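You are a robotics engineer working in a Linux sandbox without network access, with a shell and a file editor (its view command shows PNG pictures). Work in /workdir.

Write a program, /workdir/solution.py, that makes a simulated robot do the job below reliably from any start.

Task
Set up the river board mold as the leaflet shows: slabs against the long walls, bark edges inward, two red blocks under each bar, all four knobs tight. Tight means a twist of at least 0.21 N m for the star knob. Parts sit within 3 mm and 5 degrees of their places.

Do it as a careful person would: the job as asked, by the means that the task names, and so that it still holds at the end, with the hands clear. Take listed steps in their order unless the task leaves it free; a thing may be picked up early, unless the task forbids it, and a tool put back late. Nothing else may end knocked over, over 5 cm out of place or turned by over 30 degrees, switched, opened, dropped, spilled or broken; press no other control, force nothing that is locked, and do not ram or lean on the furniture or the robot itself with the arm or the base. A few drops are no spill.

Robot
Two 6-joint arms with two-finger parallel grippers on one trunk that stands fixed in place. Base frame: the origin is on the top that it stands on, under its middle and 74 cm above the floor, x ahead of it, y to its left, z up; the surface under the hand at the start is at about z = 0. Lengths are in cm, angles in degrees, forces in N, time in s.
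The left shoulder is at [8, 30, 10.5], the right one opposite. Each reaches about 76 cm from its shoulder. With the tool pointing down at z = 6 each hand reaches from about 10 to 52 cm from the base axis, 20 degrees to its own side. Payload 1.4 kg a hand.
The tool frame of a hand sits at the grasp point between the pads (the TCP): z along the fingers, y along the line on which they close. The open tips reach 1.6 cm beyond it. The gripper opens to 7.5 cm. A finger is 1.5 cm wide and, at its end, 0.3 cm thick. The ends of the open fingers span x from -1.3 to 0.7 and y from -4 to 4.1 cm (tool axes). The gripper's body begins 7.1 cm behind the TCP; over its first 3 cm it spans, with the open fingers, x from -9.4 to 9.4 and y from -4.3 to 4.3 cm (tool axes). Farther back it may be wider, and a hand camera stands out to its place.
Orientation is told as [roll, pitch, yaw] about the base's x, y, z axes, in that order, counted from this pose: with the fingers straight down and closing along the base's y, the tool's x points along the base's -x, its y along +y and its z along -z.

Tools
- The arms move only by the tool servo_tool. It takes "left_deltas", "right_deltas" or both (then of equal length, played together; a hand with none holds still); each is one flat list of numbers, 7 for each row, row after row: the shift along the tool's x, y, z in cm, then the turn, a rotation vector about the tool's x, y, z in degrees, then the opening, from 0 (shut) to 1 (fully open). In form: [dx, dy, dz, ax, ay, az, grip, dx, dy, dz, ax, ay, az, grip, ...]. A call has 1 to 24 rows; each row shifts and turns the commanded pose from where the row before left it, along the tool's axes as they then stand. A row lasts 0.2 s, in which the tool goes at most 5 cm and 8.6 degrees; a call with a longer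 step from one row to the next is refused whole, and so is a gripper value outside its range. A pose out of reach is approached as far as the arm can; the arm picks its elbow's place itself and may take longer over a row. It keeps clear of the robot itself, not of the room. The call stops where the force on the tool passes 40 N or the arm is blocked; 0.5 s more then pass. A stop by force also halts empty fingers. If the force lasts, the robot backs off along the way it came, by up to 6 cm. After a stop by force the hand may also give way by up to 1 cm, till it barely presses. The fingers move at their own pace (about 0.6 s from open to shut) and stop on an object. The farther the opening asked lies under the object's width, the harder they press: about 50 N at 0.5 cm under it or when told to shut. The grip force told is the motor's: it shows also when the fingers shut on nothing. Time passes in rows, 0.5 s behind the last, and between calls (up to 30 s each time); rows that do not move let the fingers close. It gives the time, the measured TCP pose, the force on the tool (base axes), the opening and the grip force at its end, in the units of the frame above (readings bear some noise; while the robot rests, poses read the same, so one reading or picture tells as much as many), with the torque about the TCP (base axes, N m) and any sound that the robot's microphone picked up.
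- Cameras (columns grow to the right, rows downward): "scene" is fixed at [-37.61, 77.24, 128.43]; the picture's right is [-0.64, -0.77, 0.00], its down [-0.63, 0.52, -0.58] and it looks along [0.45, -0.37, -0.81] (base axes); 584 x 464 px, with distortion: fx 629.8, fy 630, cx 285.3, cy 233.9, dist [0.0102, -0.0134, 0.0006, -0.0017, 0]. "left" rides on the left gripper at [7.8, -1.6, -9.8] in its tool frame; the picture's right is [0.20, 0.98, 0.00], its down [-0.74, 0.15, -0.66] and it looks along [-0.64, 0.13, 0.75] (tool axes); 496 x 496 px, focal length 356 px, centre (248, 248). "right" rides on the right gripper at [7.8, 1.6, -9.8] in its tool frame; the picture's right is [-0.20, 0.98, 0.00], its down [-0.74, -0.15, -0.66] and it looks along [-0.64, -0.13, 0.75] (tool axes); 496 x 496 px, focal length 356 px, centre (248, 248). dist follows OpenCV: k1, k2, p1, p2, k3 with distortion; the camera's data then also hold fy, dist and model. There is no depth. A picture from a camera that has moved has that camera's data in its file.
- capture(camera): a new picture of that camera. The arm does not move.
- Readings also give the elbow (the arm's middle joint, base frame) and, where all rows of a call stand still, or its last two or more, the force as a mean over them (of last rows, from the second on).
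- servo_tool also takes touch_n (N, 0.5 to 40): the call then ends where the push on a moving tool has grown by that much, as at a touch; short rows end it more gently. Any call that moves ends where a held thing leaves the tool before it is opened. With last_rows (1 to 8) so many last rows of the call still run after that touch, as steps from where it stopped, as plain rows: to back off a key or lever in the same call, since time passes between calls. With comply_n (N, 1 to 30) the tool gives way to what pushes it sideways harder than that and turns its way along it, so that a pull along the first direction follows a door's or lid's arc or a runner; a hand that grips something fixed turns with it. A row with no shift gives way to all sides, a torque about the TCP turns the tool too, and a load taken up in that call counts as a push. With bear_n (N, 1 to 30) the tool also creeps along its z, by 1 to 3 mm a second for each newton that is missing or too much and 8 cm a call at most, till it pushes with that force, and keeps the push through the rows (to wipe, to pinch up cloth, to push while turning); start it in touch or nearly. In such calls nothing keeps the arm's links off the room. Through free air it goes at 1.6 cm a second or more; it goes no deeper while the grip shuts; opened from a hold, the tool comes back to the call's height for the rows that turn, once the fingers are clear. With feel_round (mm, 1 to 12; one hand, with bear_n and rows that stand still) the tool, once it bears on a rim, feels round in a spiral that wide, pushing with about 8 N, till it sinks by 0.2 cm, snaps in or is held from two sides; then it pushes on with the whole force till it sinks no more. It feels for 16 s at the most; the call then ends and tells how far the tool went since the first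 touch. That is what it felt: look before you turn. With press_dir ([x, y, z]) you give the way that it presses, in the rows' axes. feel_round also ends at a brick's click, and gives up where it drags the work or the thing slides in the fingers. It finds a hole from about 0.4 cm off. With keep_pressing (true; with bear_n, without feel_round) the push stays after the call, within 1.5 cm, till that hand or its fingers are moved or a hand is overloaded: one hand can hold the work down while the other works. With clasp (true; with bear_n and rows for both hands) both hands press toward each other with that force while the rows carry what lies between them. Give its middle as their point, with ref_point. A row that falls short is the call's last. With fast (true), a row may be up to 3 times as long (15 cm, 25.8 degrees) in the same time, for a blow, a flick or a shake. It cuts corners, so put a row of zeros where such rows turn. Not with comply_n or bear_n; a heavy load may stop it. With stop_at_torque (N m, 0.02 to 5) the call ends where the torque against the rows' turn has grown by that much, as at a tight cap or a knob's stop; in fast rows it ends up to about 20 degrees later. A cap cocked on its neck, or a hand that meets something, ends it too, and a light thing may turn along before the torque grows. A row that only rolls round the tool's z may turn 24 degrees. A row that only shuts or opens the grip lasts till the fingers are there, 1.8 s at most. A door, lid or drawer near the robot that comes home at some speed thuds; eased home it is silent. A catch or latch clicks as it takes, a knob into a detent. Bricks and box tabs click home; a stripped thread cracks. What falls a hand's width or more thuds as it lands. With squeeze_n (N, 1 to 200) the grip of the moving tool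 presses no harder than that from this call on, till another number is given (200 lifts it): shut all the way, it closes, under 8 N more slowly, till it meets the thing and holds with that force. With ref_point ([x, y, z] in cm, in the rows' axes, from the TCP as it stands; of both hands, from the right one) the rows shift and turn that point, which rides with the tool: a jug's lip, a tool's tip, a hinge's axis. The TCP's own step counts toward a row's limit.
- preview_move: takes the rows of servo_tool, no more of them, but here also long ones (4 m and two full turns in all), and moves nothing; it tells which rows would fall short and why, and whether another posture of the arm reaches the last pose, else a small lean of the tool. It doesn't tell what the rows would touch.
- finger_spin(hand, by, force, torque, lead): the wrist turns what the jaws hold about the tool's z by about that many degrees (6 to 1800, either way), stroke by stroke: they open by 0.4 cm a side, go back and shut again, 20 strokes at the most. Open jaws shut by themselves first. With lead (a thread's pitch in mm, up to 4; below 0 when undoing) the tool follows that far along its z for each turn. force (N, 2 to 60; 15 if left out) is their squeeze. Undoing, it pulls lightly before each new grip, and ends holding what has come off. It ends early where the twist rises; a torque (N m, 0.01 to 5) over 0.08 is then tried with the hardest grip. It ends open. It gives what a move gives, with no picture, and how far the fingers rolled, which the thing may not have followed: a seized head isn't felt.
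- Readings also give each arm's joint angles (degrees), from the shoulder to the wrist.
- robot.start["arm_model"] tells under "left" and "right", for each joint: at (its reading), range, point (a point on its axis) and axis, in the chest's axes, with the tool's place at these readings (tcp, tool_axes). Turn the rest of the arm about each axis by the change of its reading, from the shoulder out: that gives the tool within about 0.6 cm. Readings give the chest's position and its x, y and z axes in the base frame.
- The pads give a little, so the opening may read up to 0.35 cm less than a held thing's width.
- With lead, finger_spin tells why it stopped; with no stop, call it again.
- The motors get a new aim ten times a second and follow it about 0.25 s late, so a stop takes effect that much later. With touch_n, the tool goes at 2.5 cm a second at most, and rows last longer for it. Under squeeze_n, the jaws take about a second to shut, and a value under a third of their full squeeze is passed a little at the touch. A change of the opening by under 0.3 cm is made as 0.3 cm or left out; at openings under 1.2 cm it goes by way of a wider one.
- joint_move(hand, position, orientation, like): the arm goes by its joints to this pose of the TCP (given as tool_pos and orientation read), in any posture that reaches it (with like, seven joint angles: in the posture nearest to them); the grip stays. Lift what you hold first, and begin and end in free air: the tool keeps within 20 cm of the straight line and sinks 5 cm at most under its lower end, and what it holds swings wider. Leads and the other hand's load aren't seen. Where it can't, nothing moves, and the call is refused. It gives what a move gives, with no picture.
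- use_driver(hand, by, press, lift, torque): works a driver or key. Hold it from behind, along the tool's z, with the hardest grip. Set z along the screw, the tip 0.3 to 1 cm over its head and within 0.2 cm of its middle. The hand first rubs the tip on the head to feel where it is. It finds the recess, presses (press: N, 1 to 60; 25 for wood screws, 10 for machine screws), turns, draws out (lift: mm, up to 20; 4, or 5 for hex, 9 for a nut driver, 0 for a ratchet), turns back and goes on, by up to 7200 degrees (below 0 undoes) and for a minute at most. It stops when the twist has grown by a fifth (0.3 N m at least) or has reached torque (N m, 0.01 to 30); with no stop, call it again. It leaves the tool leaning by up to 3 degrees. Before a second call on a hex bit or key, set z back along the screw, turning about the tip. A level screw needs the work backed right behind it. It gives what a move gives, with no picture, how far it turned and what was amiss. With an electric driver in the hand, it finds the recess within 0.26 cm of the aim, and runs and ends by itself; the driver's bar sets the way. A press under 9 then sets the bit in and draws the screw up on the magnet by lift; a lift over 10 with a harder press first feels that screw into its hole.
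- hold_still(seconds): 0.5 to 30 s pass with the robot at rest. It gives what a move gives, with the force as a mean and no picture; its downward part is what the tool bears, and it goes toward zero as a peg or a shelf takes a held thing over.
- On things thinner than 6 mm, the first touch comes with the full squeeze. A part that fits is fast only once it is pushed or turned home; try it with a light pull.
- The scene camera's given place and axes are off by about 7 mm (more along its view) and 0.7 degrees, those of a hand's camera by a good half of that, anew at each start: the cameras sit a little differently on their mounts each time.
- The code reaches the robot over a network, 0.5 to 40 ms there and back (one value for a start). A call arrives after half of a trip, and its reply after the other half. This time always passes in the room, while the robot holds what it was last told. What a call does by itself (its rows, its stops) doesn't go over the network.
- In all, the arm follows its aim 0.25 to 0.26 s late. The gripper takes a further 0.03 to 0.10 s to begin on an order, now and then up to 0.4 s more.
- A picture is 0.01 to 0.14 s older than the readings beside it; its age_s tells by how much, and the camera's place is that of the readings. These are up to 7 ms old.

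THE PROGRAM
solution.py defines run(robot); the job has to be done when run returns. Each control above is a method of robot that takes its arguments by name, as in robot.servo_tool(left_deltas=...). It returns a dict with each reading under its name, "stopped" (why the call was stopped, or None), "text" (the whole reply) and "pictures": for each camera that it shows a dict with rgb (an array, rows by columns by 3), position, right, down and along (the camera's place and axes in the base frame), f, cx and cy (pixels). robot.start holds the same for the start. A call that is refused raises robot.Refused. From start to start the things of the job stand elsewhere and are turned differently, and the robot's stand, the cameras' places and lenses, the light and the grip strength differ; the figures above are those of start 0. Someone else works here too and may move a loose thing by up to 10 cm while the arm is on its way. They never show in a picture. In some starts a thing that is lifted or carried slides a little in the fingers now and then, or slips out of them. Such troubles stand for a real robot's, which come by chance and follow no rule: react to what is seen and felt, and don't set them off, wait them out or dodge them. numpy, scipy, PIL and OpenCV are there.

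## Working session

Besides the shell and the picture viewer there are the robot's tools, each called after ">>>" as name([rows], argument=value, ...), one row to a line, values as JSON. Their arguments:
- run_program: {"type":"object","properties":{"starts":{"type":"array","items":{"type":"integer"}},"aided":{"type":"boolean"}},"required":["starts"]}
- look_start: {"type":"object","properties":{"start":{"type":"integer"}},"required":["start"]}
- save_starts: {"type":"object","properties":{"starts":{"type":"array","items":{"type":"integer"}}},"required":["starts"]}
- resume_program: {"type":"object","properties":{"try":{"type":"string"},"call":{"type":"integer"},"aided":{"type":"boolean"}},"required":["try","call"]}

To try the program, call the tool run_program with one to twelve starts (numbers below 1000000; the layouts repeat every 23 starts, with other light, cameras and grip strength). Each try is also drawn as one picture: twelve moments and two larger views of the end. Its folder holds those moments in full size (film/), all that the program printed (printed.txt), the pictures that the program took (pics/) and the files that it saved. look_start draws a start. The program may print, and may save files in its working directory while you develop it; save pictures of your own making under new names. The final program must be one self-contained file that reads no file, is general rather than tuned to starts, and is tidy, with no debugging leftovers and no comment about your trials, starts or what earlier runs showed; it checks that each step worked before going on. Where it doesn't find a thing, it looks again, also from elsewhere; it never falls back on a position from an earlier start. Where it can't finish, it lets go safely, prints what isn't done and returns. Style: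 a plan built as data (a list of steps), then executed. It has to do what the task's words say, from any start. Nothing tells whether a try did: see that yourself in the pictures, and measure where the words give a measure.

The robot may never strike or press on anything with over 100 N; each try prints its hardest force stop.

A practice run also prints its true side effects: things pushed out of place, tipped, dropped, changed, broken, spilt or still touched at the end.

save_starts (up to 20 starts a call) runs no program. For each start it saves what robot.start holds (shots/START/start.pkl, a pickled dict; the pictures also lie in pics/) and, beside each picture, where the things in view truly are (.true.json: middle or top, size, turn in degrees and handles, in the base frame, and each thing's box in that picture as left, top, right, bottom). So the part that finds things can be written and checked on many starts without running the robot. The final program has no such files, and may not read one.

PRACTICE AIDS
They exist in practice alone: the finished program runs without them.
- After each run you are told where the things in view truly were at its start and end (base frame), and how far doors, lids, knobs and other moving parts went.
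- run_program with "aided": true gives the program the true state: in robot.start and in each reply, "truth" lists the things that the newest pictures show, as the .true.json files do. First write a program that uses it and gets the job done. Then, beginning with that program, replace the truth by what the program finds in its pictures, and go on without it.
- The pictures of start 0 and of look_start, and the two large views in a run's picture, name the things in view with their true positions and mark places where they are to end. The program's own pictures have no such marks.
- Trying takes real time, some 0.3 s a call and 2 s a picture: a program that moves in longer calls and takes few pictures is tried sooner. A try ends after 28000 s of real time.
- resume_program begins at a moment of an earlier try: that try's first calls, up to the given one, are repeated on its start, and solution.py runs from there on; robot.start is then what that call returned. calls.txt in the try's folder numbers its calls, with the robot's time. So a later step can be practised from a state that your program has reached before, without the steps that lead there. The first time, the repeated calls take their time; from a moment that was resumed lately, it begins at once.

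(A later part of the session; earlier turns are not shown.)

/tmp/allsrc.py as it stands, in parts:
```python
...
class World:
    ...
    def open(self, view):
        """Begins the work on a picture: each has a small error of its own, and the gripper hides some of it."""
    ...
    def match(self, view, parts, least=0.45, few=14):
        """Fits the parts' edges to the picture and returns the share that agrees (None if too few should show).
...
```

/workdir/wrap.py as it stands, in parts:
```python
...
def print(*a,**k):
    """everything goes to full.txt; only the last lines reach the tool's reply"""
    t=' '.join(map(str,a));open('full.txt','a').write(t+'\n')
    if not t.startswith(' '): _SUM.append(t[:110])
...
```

>>> run_program(starts=[200,201,202,203,204,205,206,207,208,209,210,215])

```text
start 200: the program ran to its end; ended at 1785 s after 1150 calls; force stops 0; side effects: none; picture: runs/051_start200/film.png
truly, at the start (base frame, cm): mold base middle [33.9, 32.1, 3.8], turned 19.0 degrees; long white wall middle [34.4, 50.6, 1.5], turned -1.0 degrees; yellow end wall middle [34.1, 71.7, 1.5], turned 85.0 degrees; clamp bar middle [35.0, 62.5, 0.5], turned -90.0 degrees; long white wall middle [33.7, 56.9, 1.5], turned 5.0 degrees; yellow end wall middle [47.0, 75.8, 1.5], turned 175.0 degrees; clamp bar middle [32.3, -4.5, 0.5], turned 75.0 degrees; dark walnut slab middle [33.0, 10.6, 0.9], turned 179.0 degrees; pale maple slab middle [34.6, 3.4, 0.9], turned -177.0 degrees; red block middle [12.1, 4.5, 0.6], turned 17.0 degrees; red block middle [37.1, -15.1, 0.6], turned -102.0 degrees; red block middle [27.9, -12.6, 0.6], turned -68.0 degrees; red block middle [50.4, 1.4, 0.6], turned -111.0 degrees; star knob middle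 [21.6, 74.8, 1.0], turned -158.0 degrees; star knob middle [30.2, 79.1, 1.0], turned -58.0 degrees; star knob middle [24.8, -17.6, 1.0], turned 97.0 degrees
truly, at the end (base frame, cm): mold base middle [33.9, 32.2, 3.8], turned 19.0 degrees; long white wall middle [31.5, 38.8, 3.7], turned 19.0 degrees; yellow end wall middle [44.8, 35.8, 3.7], turned 19.0 degrees; clamp bar middle [39.6, 34.1, 5.7], turned -161.0 degrees; long white wall middle [36.2, 25.5, 3.7], turned -161.0 degrees; yellow end wall middle [23.0, 28.3, 3.7], turned 20.0 degrees; clamp bar middle [28.3, 30.2, 5.7], turned 19.0 degrees; dark walnut slab middle [35.1, 28.7, 3.1], turned -161.0 degrees; pale maple slab middle [32.7, 35.6, 3.1], turned 19.0 degrees; red block middle [38.2, 37.9, 4.6], turned 8.0 degrees; red block middle [40.8, 30.6, 4.6], turned -53.0 degrees; red block middle [26.9, 33.9, 4.6], turned -169.0 degrees; red block middle [29.5, 26.5, 4.6], turned 178.0 degrees; star knob middle [37.2, 40.8, 7.1], turned 106.0 degrees; star knob middle [41.9, 27.5, 7.1], turned 26.0 degrees; star knob middle [30.5, 23.6, 7.1], turned -109.0 degrees
Trouble with the block: the block is off its place
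Trouble with the block: the block is off its place
The mold is set up.

start 201: the program ran to its end; ended at 1676 s after 1033 calls; force stops 0; side effects: none; picture: runs/051_start201/film.png
truly, at the start (base frame, cm): mold base middle [32.3, 27.4, 3.8], turned 166.0 degrees; long white wall middle [23.4, 48.8, 1.5], turned -1.0 degrees; yellow end wall middle [35.8, 72.6, 1.5], turned -85.0 degrees; clamp bar middle [35.7, 62.4, 0.5], turned -83.0 degrees; long white wall middle [31.4, 55.2, 1.5], turned -4.0 degrees; yellow end wall middle [41.9, 66.7, 1.5], turned -90.0 degrees; clamp bar middle [36.6, -2.9, 0.5], turned -91.0 degrees; dark walnut slab middle [35.9, 10.0, 0.9], turned 178.0 degrees; pale maple slab middle [29.9, 3.4, 0.9], turned -178.0 degrees; red block middle [10.3, -5.2, 0.6], turned -107.0 degrees; red block middle [17.9, -3.9, 0.6], turned -121.0 degrees; red block middle [48.7, -2.9, 0.6], turned 98.0 degrees; red block middle [58.4, -5.8, 0.6], turned 164.0 degrees; star knob middle [5.0, 65.6, 1.0], turned 110.0 degrees; star knob middle [42.3, 77.6, 1.0], turned 101.0 degrees; star knob middle [28.4, -16.8, 1.0], turned -125.0 degrees
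truly, at the end (base frame, cm): mold base middle [32.3, 27.4, 3.8], turned 166.0 degrees; long white wall middle [34.0, 34.3, 3.7], turned -14.0 degrees; yellow end wall middle [43.6, 24.8, 3.7], turned -13.0 degrees; clamp bar middle [38.1, 25.9, 5.7], turned -14.0 degrees; long white wall middle [30.7, 20.5, 3.7], turned 166.0 degrees; yellow end wall middle [21.1, 30.3, 3.7], turned -13.0 degrees; clamp bar middle [26.4, 28.7, 5.7], turned -14.0 degrees; dark walnut slab middle [33.2, 30.9, 3.1], turned -13.0 degrees; pale maple slab middle [31.4, 23.9, 3.1], turned 166.0 degrees; red block middle [37.2, 22.2, 4.6], turned 59.0 degrees; star knob middle [28.1, 35.6, 7.1], turned 163.0 degrees; star knob middle [36.5, 19.2, 7.1], turned -6.0 degrees; star knob middle [39.7, 32.8, 7.1], turned -87.0 degrees; star knob middle [24.8, 22.0, 7.1], turned -171.0 degrees; yellow paint jar middle [28.0, -32.0, 5.1], turned -112.0 degrees; green paint jar middle [43.0, -30.0, 5.1], turned -96.0 degrees
The mold is set up.

start 202: the program ran to its end; ended at 1779 s after 1099 calls; force stops 0; side effects: none; picture: runs/051_start202/film.png
truly, at the start (base frame, cm): mold base middle [31.8, 30.1, 3.8], turned 2.0 degrees; long white wall middle [31.2, 44.4, 1.5], turned 2.0 degrees; yellow end wall middle [5.7, 47.7, 1.5], turned -38.0 degrees; clamp bar middle [30.7, 56.9, 0.5], turned -92.0 degrees; long white wall middle [32.7, 51.5, 1.5], turned 4.0 degrees; yellow end wall middle [35.3, 67.5, 1.5], turned 19.0 degrees; clamp bar middle [33.8, -10.1, 0.5], turned -91.0 degrees; dark walnut slab middle [24.4, 5.4, 0.9], turned 5.0 degrees; pale maple slab middle [27.3, -2.1, 0.9], turned 180.0 degrees; red block middle [4.7, -7.6, 0.6],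 turned -161.0 degrees; red block middle [17.2, -9.6, 0.6], turned -95.0 degrees; red block middle [36.6, -22.7, 0.6], turned 115.0 degrees; red block middle [53.5, -1.5, 0.6], turned 21.0 degrees; star knob middle [4.9, 67.7, 1.0], turned -169.0 degrees; star knob middle [19.4, 62.6, 1.0], turned -97.0 degrees; star knob middle [19.4, -21.9, 1.0], turned 46.0 degrees
truly, at the end (base frame, cm): mold base middle [31.8, 30.1, 3.8], turned 2.0 degrees; long white wall middle [31.6, 37.2, 3.7], turned 2.0 degrees; yellow end wall middle [43.4, 30.5, 3.7], turned 2.0 degrees; clamp bar middle [25.8, 29.8, 5.7], turned -178.0 degrees; long white wall middle [32.0, 23.1, 3.7], turned -178.0 degrees; yellow end wall middle [20.2, 29.7, 3.7], turned 2.0 degrees; clamp bar middle [37.8, 30.4, 5.7], turned 2.0 degrees; dark walnut slab middle [31.7, 33.8, 3.1], turned 2.0 degrees; pale maple slab middle [31.8, 26.5, 3.1], turned -178.0 degrees; red block middle [25.6, 33.8, 4.6], turned 177.0 degrees; red block middle [37.6, 34.2, 4.6], turned -68.0 degrees; star knob middle [26.0, 22.9, 7.1], turned -164.0 degrees; star knob middle [25.5, 36.9, 7.1], turned -12.0 degrees; star knob middle [38.0, 23.3, 7.1], turned -41.0 degrees; star knob middle [37.5, 37.3, 7.1], turned -132.0 degrees; yellow paint jar middle [23.0, -37.0, 5.1], turned -112.0 degrees
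The mold is set up.

start 203: the program ran to its end; ended at 1669 s after 1051 calls; force stops 1, the hardest at 40 N; side effects: none; picture: runs/051_start203/film.png
truly, at the start (base frame, cm): mold base middle [33.5, 30.4, 3.8], turned 79.0 degrees; long white wall middle [33.5, 51.1, 1.5], turned 1.0 degrees; yellow end wall middle [10.6, 64.7, 1.5], turned -53.0 degrees; clamp bar middle [35.6, 62.6, 0.5], turned -91.0 degrees; long white wall middle [34.2, 56.4, 1.5], turned -178.0 degrees; yellow end wall middle [36.2, 76.7, 1.5], turned -6.0 degrees; clamp bar middle [38.0, -5.4, 0.5], turned -83.0 degrees; dark walnut slab middle [32.4, 9.1, 0.9], turned -180.0 degrees; pale maple slab middle [31.4, 2.0, 0.9], turned 180.0 degrees; red block middle [13.0, -1.6, 0.6], turned -139.0 degrees; red block middle [25.9, -3.4, 0.6], turned -72.0 degrees; red block middle [33.0, -13.6, 0.6], turned -58.0 degrees; red block middle [40.8, -14.6, 0.6], turned 17.0 degrees; star knob middle [22.1, 69.7, 1.0], turned 172.0 degrees; star knob middle [25.6, 78.4, 1.0], turned 172.0 degrees; star knob middle [19.3, -12.6, 1.0], turned 102.0 degrees
truly, at the end (base frame, cm): mold base middle [33.5, 30.4, 3.8], turned 79.0 degrees; long white wall middle [40.4, 29.1, 3.7], turned -100.0 degrees; yellow end wall middle [35.6, 41.7, 3.7], turned -100.0 degrees; clamp bar middle [32.4, 24.5, 5.7], turned -101.0 degrees; long white wall middle [26.5, 31.7, 3.7], turned 79.0 degrees; yellow end wall middle [31.5, 19.0, 3.7], turned -100.0 degrees; clamp bar middle [34.6, 36.3, 5.7], turned -100.0 degrees; dark walnut slab middle [29.9, 31.0, 3.1], turned 79.0 degrees; pale maple slab middle [37.0, 29.6, 3.1], turned -100.0 degrees; red block middle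 [30.9, 37.0, 4.6], turned -29.0 degrees; red block middle [38.5, 35.6, 4.6], turned 5.0 degrees; star knob middle [25.5, 25.8, 7.1], turned 105.0 degrees; star knob middle [39.2, 23.2, 7.1], turned 142.0 degrees; star knob middle [41.5, 34.9, 7.1], turned 149.0 degrees; star knob middle [27.8, 37.6, 7.1], turned -52.0 degrees; yellow paint jar middle [28.0, -32.0, 5.1], turned -112.0 degrees
Trouble with the walnut slab: the left arm was stopped: stopped in row 1 (left hand): the force on the tool passed its limit at 40 N (the readings are from after the stop); the commanded pose is now the measured one
Trouble with the block: the block is off its place
The mold is set up.

start 204: the program ran to its end; ended at 1790 s after 1114 calls; force stops 0; side effects: none; picture: runs/051_start204/film.png
truly, at the start (base frame, cm): mold base middle [37.8, 30.9, 3.8], turned -88.0 degrees; long white wall middle [36.2, 51.6, 1.5], turned -3.0 degrees; yellow end wall middle [38.2, 60.4, 1.5], turned -89.0 degrees; clamp bar middle [32.0, 64.8, 0.5], turned -92.0 degrees; long white wall middle [35.0, 56.5, 1.5], turned 0.0 degrees; yellow end wall middle [46.3, 73.2, 1.5], turned -162.0 degrees; clamp bar middle [42.5, -4.0, 0.5], turned -98.0 degrees; dark walnut slab middle [34.7, 10.9, 0.9], turned -178.0 degrees; pale maple slab middle [41.4, 3.3, 0.9], turned -179.0 degrees; red block middle [21.8, -1.8, 0.6], turned 173.0 degrees; red block middle [31.2, -9.2, 0.6], turned -104.0 degrees; red block middle [45.3, -10.7, 0.6], turned -110.0 degrees; red block middle [26.4, -0.5, 0.6], turned -52.0 degrees; star knob middle [19.6, 76.8, 1.0], turned 101.0 degrees; star knob middle [28.3, 80.1, 1.0], turned 170.0 degrees; star knob middle [15.6, -20.4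, 1.0], turned -176.0 degrees
truly, at the end (base frame, cm): mold base middle [37.8, 30.9, 3.8], turned -88.0 degrees; long white wall middle [44.8, 31.2, 3.7], turned -88.0 degrees; yellow end wall middle [38.3, 19.4, 3.7], turned -88.0 degrees; clamp bar middle [37.6, 37.0, 5.7], turned -88.0 degrees; long white wall middle [30.7, 30.7, 3.7], turned 92.0 degrees; yellow end wall middle [37.5, 42.5, 3.7], turned 92.0 degrees; clamp bar middle [38.1, 24.9, 5.7], turned -88.0 degrees; dark walnut slab middle [41.4, 31.1, 3.1], turned -88.0 degrees; pale maple slab middle [34.1, 30.9, 3.1], turned 92.0 degrees; red block middle [33.7, 36.8, 4.6], turned 176.0 degrees; red block middle [42.0, 25.2, 4.6], turned -137.0 degrees; red block middle [34.2, 24.8, 4.6], turned -49.0 degrees; star knob middle [44.5, 37.2, 7.1], turned 154.0 degrees; star knob middle [45.0, 25.2, 7.1], turned 101.0 degrees; star knob middle [30.6, 36.7, 7.1], turned -86.0 degrees; star knob middle [31.0, 24.7, 7.1], turned -170.0 degrees
The mold is set up.

start 205: the program ran to its end; ended at 1731 s after 1191 calls; force stops 0; side effects: none; picture: runs/051_start205/film.png
truly, at the start (base frame, cm): mold base middle [32.1, 27.5, 3.8], turned -178.0 degrees; long white wall middle [33.9, 42.5, 1.5], turned 1.0 degrees; yellow end wall middle [9.4, 64.5, 1.5], turned 96.0 degrees; clamp bar middle [23.2, 55.9, 0.5], turned -83.0 degrees; long white wall middle [30.0, 49.0, 1.5], turned -5.0 degrees; yellow end wall middle [36.9, 66.5, 1.5], turned 24.0 degrees; clamp bar middle [40.2, -4.8, 0.5], turned -88.0 degrees; dark walnut slab middle [38.2, 12.4, 0.9], turned -175.0 degrees; pale maple slab middle [34.4, 2.3, 0.9], turned -172.0 degrees; red block middle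 [21.4, -10.9, 0.6], turned 84.0 degrees; red block middle [16.1, -1.4, 0.6], turned -74.0 degrees; red block middle [33.0, -13.0, 0.6], turned 89.0 degrees; red block middle [53.7, -3.4, 0.6], turned -38.0 degrees; star knob middle [15.9, 76.3, 1.0], turned -75.0 degrees; star knob middle [28.9, 81.7, 1.0], turned -136.0 degrees; star knob middle [9.1, -13.5, 1.0], turned -148.0 degrees
truly, at the end (base frame, cm): mold base middle [32.1, 27.5, 3.8], turned -178.0 degrees; long white wall middle [31.9, 34.6, 3.7], turned 2.0 degrees; yellow end wall middle [43.6, 28.0, 3.7], turned -178.0 degrees; clamp bar middle [38.2, 27.6, 5.7], turned 2.0 degrees; long white wall middle [32.3, 20.5, 3.7], turned -178.0 degrees; yellow end wall middle [20.6, 27.2, 3.7], turned 2.0 degrees; clamp bar middle [26.2, 27.3, 5.7], turned -178.0 degrees; dark walnut slab middle [32.2, 23.9, 3.1], turned -178.0 degrees; pale maple slab middle [32.2, 31.2, 3.1], turned 2.0 degrees; red block middle [26.0, 31.1, 4.6], turned -34.0 degrees; star knob middle [37.9, 34.7, 7.1], turned -27.0 degrees; star knob middle [25.9, 34.3, 7.1], turned -90.0 degrees; star knob middle [38.3, 20.7, 7.1], turned -113.0 degrees; star knob middle [26.4, 20.3, 7.1], turned 0.0 degrees; yellow paint jar middle [28.0, -32.0, 5.1], turned -112.0 degrees; green paint jar middle [43.0, -30.0, 5.1], turned -96.0 degrees
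Trouble with the block: the block is off its place
Trouble with the block: the block is off its place
The mold is set up.

start 206: the program ran to its end; ended at 1852 s after 1139 calls; force stops 0; side effects: none; picture: runs/051_start206/film.png
truly, at the start (base frame, cm): mold base middle [34.2, 25.4, 3.8], turned 2.0 degrees; long white wall middle [29.7, 46.3, 1.5], turned 25.0 degrees; yellow end wall middle [8.6, 69.0, 1.5], turned 177.0 degrees; clamp bar middle [34.0, 64.4, 0.5], turned -89.0 degrees; long white wall middle [25.6, 57.1, 1.5], turned -1.0 degrees; yellow end wall middle [38.4, 77.6, 1.5], turned 175.0 degrees; clamp bar middle [32.3, -8.4, 0.5], turned 73.0 degrees; dark walnut slab middle [33.5, 9.9, 0.9], turned -178.0 degrees; pale maple slab middle [42.3, 1.2, 0.9], turned 168.0 degrees; red block middle [21.6, -1.4, 0.6], turned -96.0 degrees; red block middle [20.1, -6.0, 0.6], turned 122.0 degrees; red block middle [37.3, -19.7, 0.6], turned -162.0 degrees; red block middle [30.7, -19.7, 0.6], turned 116.0 degrees; star knob middle [24.5, 72.5, 1.0], turned 114.0 degrees; star knob middle [30.4, 74.4, 1.0], turned -102.0 degrees; star knob middle [19.9, -19.6, 1.0], turned -30.0 degrees
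truly, at the end (base frame, cm): mold base middle [34.2, 25.4, 3.8], turned 2.0 degrees; long white wall middle [33.9, 32.5, 3.7], turned 2.0 degrees; yellow end wall middle [45.8, 25.8, 3.7], turned -178.0 degrees; clamp bar middle [28.2, 25.1, 5.7], turned 2.0 degrees; long white wall middle [34.5, 18.3, 3.7], turned -178.0 degrees; yellow end wall middle [22.7, 25.1, 3.7], turned 2.0 degrees; clamp bar middle [40.2, 25.6, 5.7], turned 2.0 degrees; dark walnut slab middle [34.5, 21.7, 3.1], turned -178.0 degrees; pale maple slab middle [34.1, 29.0, 3.1], turned 2.0 degrees; red block middle [40.1, 29.5, 4.6], turned -93.0 degrees; red block middle [28.0, 29.0, 4.6], turned 34.0 degrees; star knob middle [28.5, 18.2, 7.1], turned 125.0 degrees; star knob middle [40.4, 18.6, 7.1], turned 125.0 degrees; star knob middle [27.9, 32.1, 7.1], turned 32.0 degrees; star knob middle [39.9, 32.6, 7.1], turned -34.0 degrees; yellow paint jar middle [28.0, -32.0, 5.1], turned -112.0 degrees
Trouble with the block: the block is off its place
Trouble with the block: the block is off its place
The mold is set up.

start 207: the program ran to its end; ended at 1832 s after 1154 calls; force stops 0; side effects: none; picture: runs/051_start207/film.png
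truly, at the start (base frame, cm): mold base middle [34.3, 31.3, 3.8], turned -9.0 degrees; long white wall middle [40.1, 49.8, 1.5], turned -1.0 degrees; yellow end wall middle [12.4, 55.2, 1.5], turned -136.0 degrees; clamp bar middle [40.6, 63.4, 0.5], turned -98.0 degrees; long white wall middle [38.4, 56.7, 1.5], turned 0.0 degrees; yellow end wall middle [41.0, 72.5, 1.5], turned -83.0 degrees; clamp bar middle [37.0, -4.3, 0.5], turned 91.0 degrees; dark walnut slab middle [42.8, 12.7, 0.9], turned -178.0 degrees; pale maple slab middle [34.6, 2.2, 0.9], turned -179.0 degrees; red block middle [11.8, 1.2, 0.6], turned -50.0 degrees; red block middle [19.7, -2.1, 0.6], turned 27.0 degrees; red block middle [37.9, -14.1, 0.6], turned -108.0 degrees; red block middle [49.2, -5.6, 0.6], turned -107.0 degrees; star knob middle [24.9, 76.4, 1.0], turned 14.0 degrees; star knob middle [25.9, 71.1, 1.0], turned 168.0 degrees; star knob middle [24.4, -15.7, 1.0], turned -61.0 degrees
truly, at the end (base frame, cm): mold base middle [34.3, 31.3, 3.8], turned -9.0 degrees; long white wall middle [35.5, 38.2, 3.7], turned -9.0 degrees; yellow end wall middle [23.0, 33.1, 3.7], turned 171.0 degrees; clamp bar middle [28.5, 32.1, 5.7], turned -9.0 degrees; long white wall middle [33.3, 24.3, 3.7], turned 171.0 degrees; yellow end wall middle [45.9, 29.7, 3.7], turned -9.0 degrees; clamp bar middle [40.2, 30.3, 5.7], turned 171.0 degrees; dark walnut slab middle [34.8, 34.9, 3.1], turned -9.0 degrees; pale maple slab middle [33.6, 27.7, 3.1], turned 171.0 degrees; red block middle [27.9, 28.4, 4.6], turned 108.0 degrees; star knob middle [27.3, 25.3, 7.1], turned -102.0 degrees; star knob middle [41.3, 37.3, 7.1], turned 95.0 degrees; star knob middle [39.2, 23.4, 7.1], turned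 90.0 degrees; yellow paint jar middle [28.0, -32.0, 5.1], turned -112.0 degrees; green paint jar middle [43.0, -30.0, 5.1], turned -96.0 degrees; leaflet middle [67.8, 29.5, 13.3], turned -84.0 degrees
Trouble with the block: the block is off its place
The mold is set up.

start 208: the program ran to its end; ended at 1684 s after 1060 calls; force stops 0; side effects: none; picture: runs/051_start208/film.png
truly, at the start (base frame, cm): mold base middle [31.7, 29.6, 3.8], turned -86.0 degrees; long white wall middle [31.4, 50.7, 1.5], turned -1.0 degrees; yellow end wall middle [32.6, 72.9, 1.5], turned -81.0 degrees; clamp bar middle [35.3, 61.8, 0.5], turned -86.0 degrees; long white wall middle [37.7, 56.3, 1.5], turned 5.0 degrees; yellow end wall middle [39.5, 66.8, 1.5], turned -82.0 degrees; clamp bar middle [37.7, -3.7, 0.5], turned -88.0 degrees; dark walnut slab middle [31.9, 9.4, 0.9], turned -180.0 degrees; pale maple slab middle [35.0, 2.6, 0.9], turned 180.0 degrees; red block middle [20.9, -6.3, 0.6], turned 102.0 degrees; red block middle [28.5, -14.6, 0.6], turned -113.0 degrees; red block middle [49.5, 3.7, 0.6], turned 85.0 degrees; red block middle [43.2, -15.1, 0.6], turned -48.0 degrees; star knob middle [23.0, 72.8, 1.0], turned -83.0 degrees; star knob middle [40.4, 80.3, 1.0], turned 66.0 degrees; star knob middle [11.8, -17.8, 1.0], turned -79.0 degrees
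truly, at the end (base frame, cm): mold base middle [31.7, 29.6, 3.8], turned -86.0 degrees; long white wall middle [24.7, 29.1, 3.7], turned 94.0 degrees; yellow end wall middle [31.0, 41.1, 3.7], turned -86.0 degrees; clamp bar middle [32.2, 23.7, 5.7], turned -86.0 degrees; long white wall middle [38.8, 30.1, 3.7], turned -86.0 degrees; yellow end wall middle [32.7, 18.2, 3.7], turned -86.0 degrees; clamp bar middle [31.3, 35.6, 5.7], turned -86.0 degrees; dark walnut slab middle [35.4, 29.9, 3.1], turned -86.0 degrees; pale maple slab middle [28.1, 29.5, 3.1], turned 94.0 degrees; red block middle [28.4, 23.3, 4.6], turned -139.0 degrees; red block middle [35.1, 35.9, 4.6], turned 90.0 degrees; red block middle [36.1, 24.0, 4.6], turned -44.0 degrees; star knob middle [24.3, 35.1, 7.1], turned 157.0 degrees; star knob middle [39.2, 24.2, 7.1], turned -48.0 degrees; star knob middle [25.2, 23.1, 7.1], turned 60.0 degrees; yellow paint jar middle [28.0, -32.0, 5.1], turned -112.0 degrees
The mold is set up.

start 209: the program ran to its end; ended at 1691 s after 1079 calls; force stops 0; side effects: none; picture: runs/051_start209/film.png
truly, at the start (base frame, cm): mold base middle [28.5, 32.9, 3.8], turned 1.0 degrees; long white wall middle [32.1, 49.8, 1.5], turned 10.0 degrees; yellow end wall middle [21.3, 74.2, 1.5], turned 74.0 degrees; clamp bar middle [28.6, 63.6, 0.5], turned -96.0 degrees; long white wall middle [38.9, 57.5, 1.5], turned -3.0 degrees; clamp bar middle [40.1, -4.6, 0.5], turned -99.0 degrees; dark walnut slab middle [35.4, 16.1, 0.9], turned -176.0 degrees; pale maple slab middle [23.4, 3.2, 0.9], turned 2.0 degrees; red block middle [21.5, -5.3, 0.6], turned -102.0 degrees; red block middle [14.1, -8.4, 0.6], turned 38.0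 degrees; red block middle [40.5, -13.0, 0.6], turned -112.0 degrees; red block middle [44.9, -11.3, 0.6], turned 176.0 degrees; star knob middle [24.5, 81.7, 1.0], turned 168.0 degrees; star knob middle [31.3, 77.2, 1.0], turned 39.0 degrees; star knob middle [19.8, -15.7, 1.0], turned 147.0 degrees; star knob middle [29.1, -14.6, 1.0], turned 91.0 degrees
truly, at the end (base frame, cm): mold base middle [28.5, 32.9, 3.8], turned 1.0 degrees; long white wall middle [28.4, 40.0, 3.7], turned 2.0 degrees; yellow end wall middle [40.1, 33.3, 3.7], turned 1.0 degrees; clamp bar middle [34.6, 33.0, 5.7], turned 1.0 degrees; long white wall middle [28.8, 25.9, 3.7], turned -179.0 degrees; yellow end wall middle [17.0, 32.7, 3.7], turned -179.0 degrees; clamp bar middle [22.6, 32.7, 5.7], turned 1.0 degrees; dark walnut slab middle [28.7, 29.3, 3.1], turned -179.0 degrees; pale maple slab middle [28.4, 36.6, 3.1], turned 2.0 degrees; red block middle [34.6, 37.0, 4.6], turned 170.0 degrees; red block middle [22.5, 36.7, 4.6], turned -50.0 degrees; red block middle [34.6, 29.2, 4.6], turned 100.0 degrees; red block middle [22.7, 28.8, 4.6], turned -92.0 degrees; star knob middle [34.7, 26.1, 7.1], turned -166.0 degrees; star knob middle [22.7, 25.8, 7.1], turned 62.0 degrees; star knob middle [34.4, 40.1, 7.1], turned 135.0 degrees
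The mold is set up.

start 210: the program ran to its end; ended at 1611 s after 1006 calls; force stops 0; side effects: none; picture: runs/051_start210/film.png
truly, at the start (base frame, cm): mold base middle [29.0, 34.6, 3.8], turned -175.0 degrees; long white wall middle [33.6, 50.4, 1.5], turned 2.0 degrees; yellow end wall middle [16.6, 65.8, 1.5], turned 84.0 degrees; clamp bar middle [39.3, 63.1, 0.5], turned -96.0 degrees; long white wall middle [30.3, 56.4, 1.5], turned 1.0 degrees; yellow end wall middle [36.9, 69.3, 1.5], turned -99.0 degrees; clamp bar middle [38.4, -2.7, 0.5], turned -88.0 degrees; dark walnut slab middle [42.7, 11.3, 0.9], turned -1.0 degrees; pale maple slab middle [38.5, 3.1, 0.9], turned -177.0 degrees; red block middle [18.5, -6.9, 0.6], turned 156.0 degrees; red block middle [15.0, 0.2, 0.6], turned 121.0 degrees; red block middle [38.2, -13.4, 0.6], turned -56.0 degrees; red block middle [44.7, -15.0, 0.6], turned -164.0 degrees; star knob middle [8.2, 74.3, 1.0], turned 150.0 degrees; star knob middle [21.2, 74.4, 1.0], turned 62.0 degrees; star knob middle [6.4, -8.8, 1.0], turned 159.0 degrees
truly, at the end (base frame, cm): mold base middle [29.0, 34.6, 3.8], turned -175.0 degrees; long white wall middle [28.3, 41.7, 3.7], turned 5.0 degrees; yellow end wall middle [40.5, 35.7, 3.7], turned 5.0 degrees; clamp bar middle [35.0, 35.2, 5.7], turned 5.0 degrees; long white wall middle [29.6, 27.6, 3.7], turned -175.0 degrees; yellow end wall middle [17.5, 33.7, 3.7], turned 5.0 degrees; clamp bar middle [23.1, 34.0, 5.7], turned -175.0 degrees; dark walnut slab middle [28.6, 38.3, 3.1], turned 5.0 degrees; pale maple slab middle [29.1, 31.0, 3.1], turned -175.0 degrees; red block middle [34.7, 39.1, 4.6], turned 71.0 degrees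; red block middle [22.7, 38.1, 4.6], turned -173.0 degrees; star knob middle [23.7, 27.1, 7.1], turned -173.0 degrees; star knob middle [35.7, 28.2, 7.1], turned 28.0 degrees; star knob middle [22.4, 41.0, 7.1], turned -130.0 degrees; star knob middle [34.3, 42.2, 7.1], turned -128.0 degrees; yellow paint jar middle [28.0, -32.0, 5.1], turned -112.0 degrees
Trouble with the walnut slab: the left arm was stopped: stopped in row 7 (left hand): the held thing left the tool; the commanded pose is now the measured one
The mold is set up.

start 215: the program ran to its end; ended at 2176 s after 1589 calls; force stops 0; side effects: none; picture: runs/051_start215/film.png
truly, at the start (base frame, cm): mold base middle [24.2, 26.9, 3.8], turned -87.0 degrees; long white wall middle [27.5, 46.3, 1.5], turned 2.0 degrees; yellow end wall middle [8.8, 57.3, 1.5], turned -59.0 degrees; clamp bar middle [34.8, 58.6, 0.5], turned -98.0 degrees; long white wall middle [31.6, 53.0, 1.5], turned -1.0 degrees; yellow end wall middle [37.9, 64.0, 1.5], turned -95.0 degrees; clamp bar middle [32.2, -9.2, 0.5], turned -94.0 degrees; dark walnut slab middle [30.6, 6.4, 0.9], turned -179.0 degrees; pale maple slab middle [34.3, -2.3, 0.9], turned 173.0 degrees; red block middle [10.7, 0.0, 0.6], turned 49.0 degrees; red block middle [14.9, -13.0, 0.6], turned -117.0 degrees; red block middle [23.8, -14.2, 0.6], turned -89.0 degrees; red block middle [30.0, -15.2, 0.6], turned 93.0 degrees; star knob middle [18.1, 64.6, 1.0], turned 163.0 degrees; star knob middle [32.7, 73.7, 1.0], turned 98.0 degrees; star knob middle [5.1, -9.3, 1.0], turned -62.0 degrees
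truly, at the end (base frame, cm): mold base middle [24.1, 26.9, 3.8], turned -87.0 degrees; long white wall middle [31.2, 27.2, 3.7], turned -87.0 degrees; yellow end wall middle [24.7, 15.4, 3.7], turned -87.0 degrees; clamp bar middle [23.9, 32.9, 5.7], turned -87.0 degrees; long white wall middle [17.1, 26.5, 3.7], turned 93.0 degrees; yellow end wall middle [23.7, 38.4, 3.7], turned -87.0 degrees; clamp bar middle [24.5, 20.9, 5.7], turned -88.0 degrees; dark walnut slab middle [27.8, 27.2, 3.1], turned -87.0 degrees; pale maple slab middle [20.5, 26.8, 3.1], turned 93.0 degrees; red block middle [20.7, 20.7, 4.6], turned 172.0 degrees; red block middle [27.6, 33.0, 4.6], turned -55.0 degrees; red block middle [28.2, 21.1, 4.6], turned 64.0 degrees; red block middle [20.0, 32.8, 4.6], turned 65.0 degrees; star knob middle [30.8, 33.3, 7.1], turned -148.0 degrees; star knob middle [31.4, 21.3, 7.1], turned -174.0 degrees; star knob middle [16.8, 32.6, 7.1], turned 52.0 degrees
Trouble with the long wall: the left arm was stopped: stopped in row 6 (left hand): the held thing left the tool; the commanded pose is now the measured one
Trouble with the block: the block is off its place
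Trouble with the block: the block is off its place
Trouble with the block: the block is off its place
Trouble with the block: the block is off its place
Trouble with the block: the block cannot be seated as it is held
Trouble with the block: the block is off its place
The mold is set up.
```

```bash
cd /workdir; ls runs/051_start203 runs/051_start203/film; ls runs/051_start203/pics | tail -3; cat > t91.py <<'E'
"""end errors (mm) from the printed truth: name x y yaw"""
import numpy as np,sys
SE={'b':[(x,y) for x in(-6,6) for y in(-3.9,3.9)],'s':[(0,-3.6),(0,3.6)],'e':[(-11.5,0),(11.5,0)],'w':[(0,-7),(0,7)],'r':[(-6,0),(6,0)],'k':[(x,y) for x in(-6,6) for y in(-7,7)]}
for line in open(sys.argv[1]):
    n,base,*things=[t.split() for t in line.strip().split(';')]
    c=np.array(base[:2],float);a=np.radians(float(base[2]))
    def local(t,c,a): d=np.array(t[1:3],float)-c;return np.array([d[0]*np.cos(a)+d[1]*np.sin(a),-d[0]*np.sin(a)+d[1]*np.cos(a)])
    def near(t): return min(SE[t[0]],key=lambda s:np.linalg.norm(local(t,c,a)-s))
    K=[(near(t),local(t,c,a)-near(t)) for t in things if t[0]=='k']+[((0,0),np.zeros(2))]
    f=np.linalg.lstsq(np.vstack([[[1,0,-s[1]],[0,1,s[0]]] for s,e in K]),np.concatenate([e for s,e in K]),rcond=None)[0]
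    c=c+[f[0]*np.cos(a)-f[1]*np.sin(a),f[0]*np.sin(a)+f[1]*np.cos(a)];a+=f[2]
    print(n[0],' | '.join(k+' '+' '.join('%.1f'%(10*np.linalg.norm(local(t,c,a)-near(t))) for t in things if t[0]==k) for k in 'wesbrk'))
E
cat > end051.txt <<'E'
200;33.9 32.2 19;w 31.5 38.8;e 44.8 35.8;r 39.6 34.1;w 36.2 25.5;e 23.0 28.3;r 28.3 30.2;s 35.1 28.7;s 32.7 35.6;b 38.2 37.9;b 40.8 30.6;b 26.9 33.9;b 29.5 26.5;k 37.2 40.8;k 41.9 27.5;k 30.5 23.6
201;32.3 27.4 166;w 34.0 34.3;e 43.6 24.8;r 38.1 25.9;w 30.7 20.5;e 21.1 30.3;r 26.4 28.7;s 33.2 30.9;s 31.4 23.9;b 37.2 22.2;k 28.1 35.6;k 36.5 19.2;k 39.7 32.8;k 24.8 22.0
202;31.8 30.1 2;w 31.6 37.2;e 43.4 30.5;r 25.8 29.8;w 32.0 23.1;e 20.2 29.7;r 37.8 30.4;s 31.7 33.8;s 31.8 26.5;b 25.6 33.8;b 37.6 34.2;k 26.0 22.9;k 25.5 36.9;k 38.0 23.3;k 37.5 37.3
203;33.5 30.4 79;w 40.4 29.1;e 35.6 41.7;r 32.4 24.5;w 26.5 31.7;e 31.5 19.0;r 34.6 36.3;s 29.9 31.0;s 37.0 29.6;b 30.9 37.0;b 38.5 35.6;k 25.5 25.8;k 39.2 23.2;k 41.5 34.9;k 27.8 37.6
204;37.8 30.9 -88;w 44.8 31.2;e 38.3 19.4;r 37.6 37.0;w 30.7 30.7;e 37.5 42.5;r 38.1 24.9;s 41.4 31.1;s 34.1 30.9;b 33.7 36.8;b 42.0 25.2;b 34.2 24.8;k 44.5 37.2;k 45.0 25.2;k 30.6 36.7;k 31.0 24.7
205;32.1 27.5 -178;w 31.9 34.6;e 43.6 28.0;r 38.2 27.6;w 32.3 20.5;e 20.6 27.2;r 26.2 27.3;s 32.2 23.9;s 32.2 31.2;b 26.0 31.1;k 37.9 34.7;k 25.9 34.3;k 38.3 20.7;k 26.4 20.3
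206;34.2 25.4 2;w 33.9 32.5;e 45.8 25.8;r 28.2 25.1;w 34.5 18.3;e 22.7 25.1;r 40.2 25.6;s 34.5 21.7;s 34.1 29.0;b 40.1 29.5;b 28.0 29.0;k 28.5 18.2;k 40.4 18.6;k 27.9 32.1;k 39.9 32.6
207;34.3 31.3 -9;w 35.5 38.2;e 23.0 33.1;r 28.5 32.1;w 33.3 24.3;e 45.9 29.7;r 40.2 30.3;s 34.8 34.9;s 33.6 27.7;b 27.9 28.4;k 27.3 25.3;k 41.3 37.3;k 39.2 23.4
208;31.7 29.6 -86;w 24.7 29.1;e 31.0 41.1;r 32.2 23.7;w 38.8 30.1;e 32.7 18.2;r 31.3 35.6;s 35.4 29.9;s 28.1 29.5;b 28.4 23.3;b 35.1 35.9;b 36.1 24.0;k 24.3 35.1;k 39.2 24.2;k 25.2 23.1
209;28.5 32.9 1;w 28.4 40.0;e 40.1 33.3;r 34.6 33.0;w 28.8 25.9;e 17.0 32.7;r 22.6 32.7;s 28.7 29.3;s 28.4 36.6;b 34.6 37.0;b 22.5 36.7;b 34.6 29.2;b 22.7 28.8;k 34.7 26.1;k 22.7 25.8;k 34.4 40.1
210;29.0 34.6 -175;w 28.3 41.7;e 40.5 35.7;r 35.0 35.2;w 29.6 27.6;e 17.5 33.7;r 23.1 34.0;s 28.6 38.3;s 29.1 31.0;b 34.7 39.1;b 22.7 38.1;k 23.7 27.1;k 35.7 28.2;k 22.4 41.0;k 34.3 42.2
215;24.1 26.9 -87;w 31.2 27.2;e 24.7 15.4;r 23.9 32.9;w 17.1 26.5;e 23.7 38.4;r 24.5 20.9;s 27.8 27.2;s 20.5 26.8;b 20.7 20.7;b 27.6 33.0;b 28.2 21.1;b 20.0 32.8;k 30.8 33.3;k 31.4 21.3;k 16.8 32.6
E
python3 t91.py end051.txt; grep -n -i "stop\|force" runs/051_start203/calls.txt | head; head -5 runs/051_start203/calls.txt
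```

```text
runs/051_start203:
calls.txt
film
film.png
pics
printed.txt
solution.py

runs/051_start203/film:
00_0s.png
01_43s.png
02_117s.png
03_167s.png
04_261s.png
05_369s.png
06_579s.png
07_796s.png
08_988s.png
09_1160s.png
10_1438s.png
11_1669s.png
905_left.png
995_right.json
995_right.png
200 w 0.7 0.7 | e 1.8 0.9 | s 0.9 0.2 | b 0.8 1.3 0.3 0.2 | r 0.8 0.8 | k 0.5 0.7 0.3
201 w 1.3 1.1 | e 1.6 2.2 | s 0.8 0.4 | b 0.1 | r 1.0 1.1 | k 0.2 0.2 0.5 0.2
202 w 1.3 0.1 | e 1.5 0.7 | s 1.2 0.8 | b 0.3 0.2 | r 1.0 1.0 | k 0.1 0.2 0.1 0.1
203 w 0.6 1.3 | e 1.0 2.2 | s 0.9 1.0 | b 0.8 0.8 | r 0.5 0.5 | k 0.3 0.5 0.4 0.3
204 w 0.3 0.9 | e 1.1 1.6 | s 0.4 1.2 | b 0.4 1.5 1.0 | r 0.8 1.1 | k 0.6 0.1 0.4 0.1
205 w 1.0 0.5 | e 1.2 0.8 | s 0.4 2.2 | b 1.0 | r 1.3 0.8 | k 0.1 0.1 0.5 0.5
206 w 1.3 1.0 | e 1.3 1.6 | s 2.0 0.6 | b 0.8 0.6 | r 0.5 0.3 | k 0.6 0.5 0.5 0.1
207 w 1.2 0.9 | e 0.8 2.8 | s 0.8 1.6 | b 1.3 | r 1.6 0.8 | k 0.2 0.2 0.6
208 w 0.5 1.1 | e 1.5 0.9 | s 0.8 1.5 | b 1.1 0.6 0.6 | r 0.5 0.3 | k 0.3 0.3 0.2
209 w 0.7 1.1 | e 1.1 0.5 | s 0.9 0.8 | b 1.6 0.6 0.3 1.2 | r 1.1 1.2 | k 0.2 0.0 0.4
210 w 1.2 1.1 | e 0.4 2.0 | s 1.2 2.7 | b 0.9 1.8 | r 0.1 0.7 | k 0.3 0.5 0.3 0.4
215 w 1.4 0.9 | e 0.6 1.8 | s 1.3 0.4 | b 2.0 1.6 1.1 1.1 | r 1.0 1.1 | k 0.2 0.0 0.2
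1 4.6 s servo_tool
2 9.2 s servo_tool
3 9.9 s servo_tool
4 9.9 s capture
5 11.7 s servo_tool
```

View /workdir/runs/051_start203/film.png

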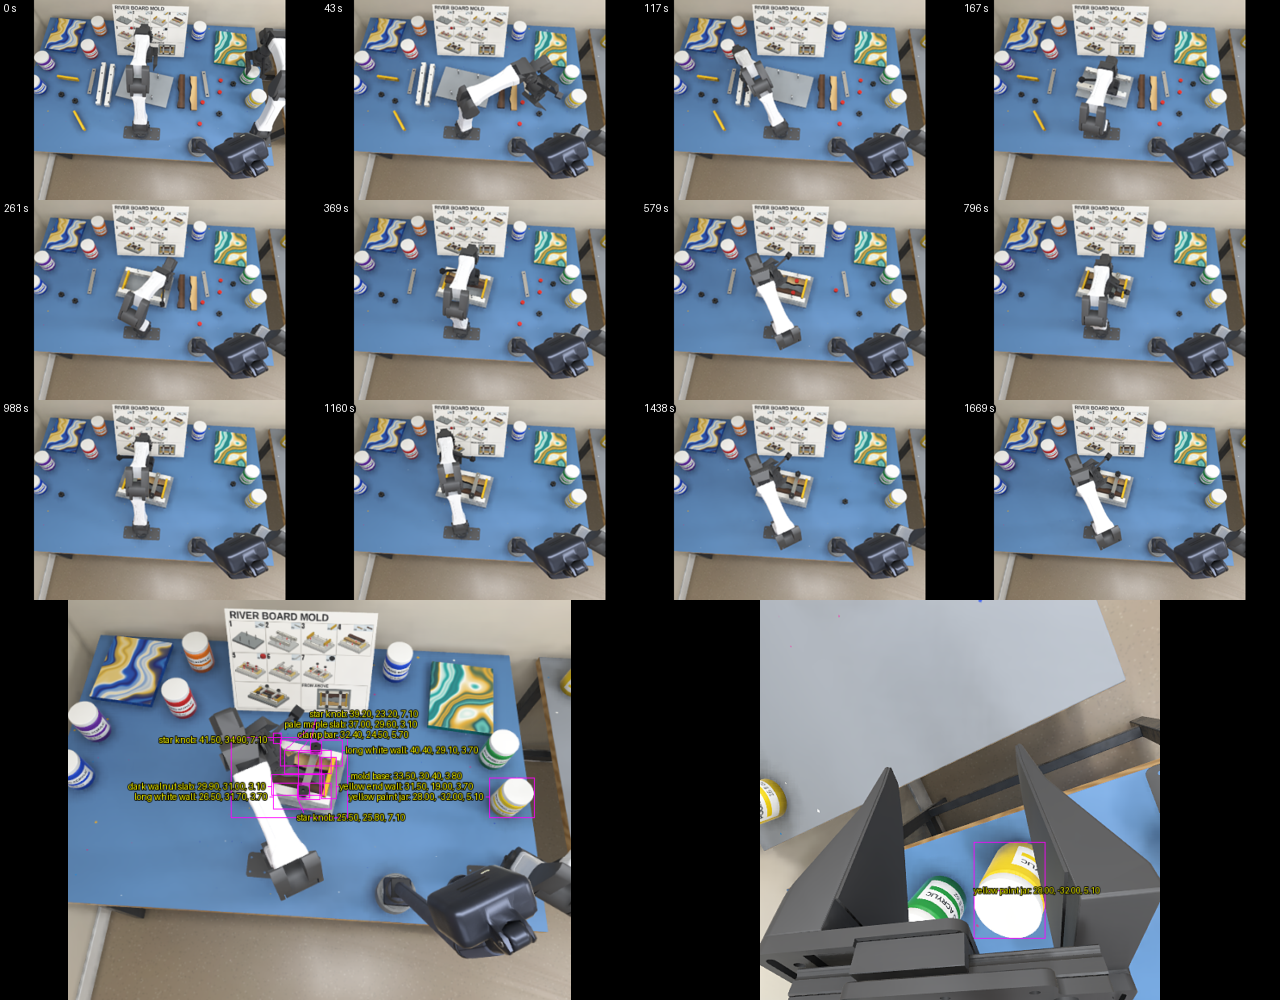

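```bash
cd /workdir; ls runs/051_start203/pics | grep png | sed -n '40,90p' | paste -sd' '; sed -n '175,330p' runs/051_start203/calls.txt | awk '{printf "%s:%s%s ",$1,$2,($4=="capture"?"C":"")}'; echo; sed -n '1,115p' src/p2*.py
```

```text
117_left.png 120_left.png 123_left.png 133_left.png 136_left.png 143_left.png 146_left.png 150_left.png 159_left.png 161_left.png 172_left.png 176_left.png 183_left.png 186_left.png 198_left.png 208_left.png 211_left.png 219_left.png 224_right.png 228_left.png 235_left.png 237_left.png 242_left.png 247_left.png 250_left.png 252_left.png 256_left.png 261_left.png 275_left.png 277_left.png 283_left.png 287_left.png 292_left.png 298_left.png 304_left.png 311_left.png 317_left.png 337_left.png 405_left.png 412_left.png 416_left.png 419_left.png 421_left.png 424_left.png 429_left.png 433_left.png 440_left.png 442_left.png 446_left.png 449_left.png 454_left.png
175:269.0 176:269.8 177:270.7 178:271.6 179:272.6 180:272.6C 181:276.7 182:276.8C 183:277.6 184:279.1 185:279.9 186:280.8 187:281.5 188:282.6 189:284.8 190:284.8C 191:289.8 192:295.1 193:296.5 194:296.5C 195:302.6 196:303.8 197:308.5 198:308.6C 199:309.4 200:311.1 201:311.9 202:313.3 203:314.0 204:314.1C 205:319.1 206:319.1C 207:320.2 208:321.0 209:321.7 210:322.4 211:322.5C 212:323.9 213:324.8 214:325.6 215:326.9 216:326.9C 217:328.3 218:328.3C 219:329.4 220:329.4C 221:330.4 222:331.1 223:331.8 224:331.9C 225:333.3 226:334.6 227:335.5 228:336.3 229:336.3C 230:342.8 231:344.1 232:344.9 233:346.2 234:347.1 235:347.9 236:349.0 237:349.8 238:350.5 239:351.6 240:352.6 241:353.3 242:353.3C 243:357.4 244:357.4C 245:358.4 246:359.2 247:360.7 248:362.2 249:362.9 250:362.9C 251:368.5 252:369.9 253:369.9C 254:371.2 255:371.9 256:372.7 257:373.4 258:373.4C 259:374.9 260:375.6 261:376.6 262:377.7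 263:378.4 264:378.5C 265:379.8 266:380.6 267:381.3 268:382.0 269:382.8 270:382.8C 271:383.8 272:384.6 273:385.3 274:386.0 275:386.8 276:387.5 277:387.5C 278:388.4 279:389.7 280:390.6 281:391.8 282:391.9C 283:398.0 284:399.1 285:399.9 286:400.6 287:401.9 288:403.1 289:403.8 290:404.9 291:405.9 292:406.6 293:407.4 294:408.1 295:408.8 296:409.6 297:410.3 298:411.6 299:412.6 300:413.8 301:413.9C 302:415.1 303:415.2 304:415.2 305:415.2 306:415.3 307:415.3 308:415.4 309:415.4 310:415.4 311:415.4 312:415.5 313:415.5 314:415.6 315:415.6 316:415.6 317:415.6 318:415.7 319:415.7 320:415.7 321:415.8 322:415.8 323:415.8 324:415.9 325:415.9 326:415.9 327:416.0 328:416.0 329:416.0 330:416.1 
# ---------------------------------------------------------------- the kit

PLATE_TOP, SLAB_TOP, WALL_TOP, SHOULDER, BAR_TOP, STUD_TOP = 2.2, 4.0, 5.2, 5.75, 6.2, 7.6
STUD_X, STUD_Y = 6.0, 7.0
WALL_FACE = 5.7
SLOT_X = 11.5
SLAB_BACK = 2.1
BLOCK_Y = 3.9

Prism = namedtuple("Prism", "outline bottom top")


def shares(count):
    """The middles of about that many equal pieces of the unit interval."""
    count = max(1, round(count))
    return (np.arange(count) + 0.5) / count


def box(length, width):
    return np.array([[-1, -1], [1, -1], [1, 1], [-1, 1]]) * [length / 2, width / 2]


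def ring(radius, x=0.0, y=0.0, count=20):
    angles = np.arange(count) * 2 * np.pi / count
    return np.c_[x + radius * np.cos(angles), y + radius * np.sin(angles)]


class Shape:
    """Prisms with holes in the first one's top, tipped as they rest, and points along their edges.

    An edge point shows when its front normal faces the camera and its back normal does not.
    The levels are the heights between which the shape fills its outline.
    """

    def __init__(self, prisms, holes=(), period=np.pi, rest=pose()):
        self.period, self.round = period, period < np.pi
        self.hulls = [carry(rest, [(*xy, z) for xy in p.outline for z in (p.bottom, p.top)]) for p in prisms]
        self.blocks = np.array([[hull.min(axis=0), hull.max(axis=0)] for hull in self.hulls])
        self.low, self.high, self.height = self.blocks[0, 0, :2], self.blocks[0, 1, :2], self.blocks[0, 1, 2]
        self.levels = (rest[2, 3],) * 2 if rest[2, 3] else (self.height, 0.1)
        rows = []
        for index, prism in enumerate(prisms):
            rows += self._rim(prism.outline, prism.top, index, UP)
            rows += self._rim(prism.outline, prism.bottom, index, -UP)
            rows += self._corners(prism, index)
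        for hole in holes:
            rows += self._rim(hole[::-1], prisms[0].top, 0, UP)
        rows = [(carry(rest, point), *np.array(vectors) @ rest[:3, :3].T, index) for point, *vectors, index in rows]
        rows = [row for row in rows if row[2][2] > -0.99 and row[3][2] < 0.99]
        self.points, self.tangents, self.fronts, self.backs, self.owner = map(np.array, zip(*rows))

    @staticmethod
    def _sides(outline):
        sides = np.roll(outline, -1, axis=0) - outline
        lengths = np.linalg.norm(sides, axis=1)
        along = np.c_[sides / lengths[:, None], np.zeros(len(sides))]
        return sides, lengths, along, np.c_[along[:, 1], -along[:, 0], along[:, 2]]

    def _rim(self, outline, z, index, face):
        return [([*(start + share * side), z], along, front, back, index)
                for start, side, length, along, normal in zip(outline, *self._sides(outline))
                for share in shares(length / 0.45) for front, back in ((face, -face), (normal, face))]

    def _corners(self, prism, index):
        _, _, along, normals = self._sides(prism.outline)
        heights = prism.bottom + shares((prism.top - prism.bottom) / 0.4) * (prism.top - prism.bottom)
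        return [([*corner, z], UP, normals[a], normals[b], index)
                for i, corner in enumerate(prism.outline) if cross(along[i - 1], along[i])[2] > 0
                for a, b in ((i - 1, i), (i, i - 1)) for z in heights]


def wall_outline():
    notch = [(-12.17, -1.3), (-12.17, -0.6), (-10.83, -0.6), (-10.83, -1.3)]
    return np.array([(-13.5, -1.3), *notch, *[(-x, y) for x, y in notch[::-1]], (13.5, -1.3), (13.5, 1.3), (-13.5, 1.3)])


def slab_outline(*waves):
    """The sawn edge lies on y = SLAB_BACK, the bark edge on the side of -y."""
    xs = np.linspace(-10.7, 10.7, 45)
    widths = 3.72 + sum(size * np.sin(rate * xs + phase) for size, rate, phase in waves)
    return np.r_[np.c_[xs, SLAB_BACK - widths], [[10.7, SLAB_BACK], [-10.7, SLAB_BACK]]]


def star_outline():
    angles = np.arange(36) * np.pi / 18
    radii = 1.525 + 0.14 * np.cos(6 * angles) + 0.025 * np.cos(12 * angles)
    return np.c_[radii * np.cos(angles), radii * np.sin(angles)]


KNOB_BODY = [Prism(star_outline(), -0.62, 0.62), Prism(ring(0.75), -1.27, -0.62)]

# Rounded edges make the small parts look a little smaller than they are.
SHAPES = {
    "base": Shape([Prism(box(30, 20), 0, PLATE_TOP)]
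                  + [Prism(ring(0.4, x, y, 12), PLATE_TOP, STUD_TOP - 0.08)
                     for x in (-STUD_X, STUD_X) for y in (-STUD_Y, STUD_Y)]),
    "long wall": Shape([Prism(wall_outline(), 0, 3.0)], [ring(0.48, x, 0, 14) for x in (-STUD_X, STUD_X)], 2 * np.pi),
    "end wall": Shape([Prism(box(12.54, 1.145), 0.03, 2.97)]),
    "walnut slab": Shape([Prism(slab_outline((0.38, 0.48, -2.78), (0.15, 1.17, -2.38)), 0, 1.8)], period=2 * np.pi),
    "maple slab": Shape([Prism(slab_outline((0.41, 0.45, -0.27), (0.15, 1.17, 2.66)), 0, 1.8)], period=2 * np.pi),
    "block": Shape([Prism(ring(1.16, count=48), 0.04, 1.16)], period=0),
    "bar": Shape([Prism(box(16.97, 2.17), 0.015, 0.985)], [ring(0.48, x, 0, 14) for x in (-STUD_Y, STUD_Y)]),
    "knob": Shape([Prism(star_outline(), 0.65, 1.9)], [ring(0.41, count=12)], np.pi / 3),
    "fallen long wall": Shape([Prism(box(27, 3.0), 0, 2.6)]),
    "fallen end wall": Shape([Prism(box(12.54, 2.94), 0.03, 1.17)]),
    "end wall laid out": Shape([Prism(box(12.54, 2.94), 0.03, 1.17)]),
    "end wall on end": Shape([Prism(box(2.94, 1.145), 0.03, 12.57)]),
    "fallen block": Shape([Prism(ring(1.16, count=48), -0.56, 0.56)], rest=pose(z=1.2, pitch=np.pi / 2)),
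    "fallen knob": Shape(KNOB_BODY, [], 2 * np.pi, pose(z=1.48, pitch=np.pi / 2) @ pose(yaw=np.pi / 6)),
    "leaning knob": Shape(KNOB_BODY, [ring(0.41, count=12)], 2 * np.pi, pose(z=1.44, pitch=rad(43)) @ pose(yaw=np.pi / 6)),
}

# How a part is held: its width there, the fingertips' height over its bottom, the middle of the grasp, and how far
# the hand is shifted from there towards its camera, so that the part's end shows in the picture.
# Its ledges are the heights over its seat at which it may catch: on a stud's tip or shoulder, or on the walls.
```

```bash
cd /workdir; python3 - <<'E'
import re,glob,numpy as np
np.set_printoptions(precision=2,suppress=True,linewidth=200)
num=lambda s:np.array(s.replace(',',' ').split(),float)
for kind in ('slab','block','end wall'):
  D=[];n=0
  for f in sorted(glob.glob('runs/04[2-7]_*/full.txt')):
    for l in open(f):
        m=re.match(r" INSPECT (.*?) \[(.*?)\] \[.*?\] \('true', array\(\[(.*?)\]",l)
        if m and kind in m[1]:
            e,t=num(m[2]),num(m[3])
            if np.abs(e-t).max()<6 and np.abs(e[:2]).max()<5: D.append(np.r_[e[:2],t[:2]])
  D=np.array(D);d=D[:,2:]-D[:,:2];print(kind,len(D),'est sd',D[:,:2].std(0),'err mean',d.mean(0),'sd',d.std(0),'pct',np.percentile(np.abs(d),[90,99],axis=0).ravel())
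E
```

```text
slab 96 est sd [0.87 0.67] err mean [ 0.21 -0.37] sd [0.59 0.88] pct [1.08 1.7  1.35 2.81]
block 196 est sd [0.79 0.74] err mean [ 0.13 -0.05] sd [0.5  0.47] pct [0.82 0.81 1.34 1.18]
end wall 48 est sd [1.01 0.61] err mean [0.54 0.06] sd [1.15 0.56] pct [2.09 0.83 3.35 1.34]
```

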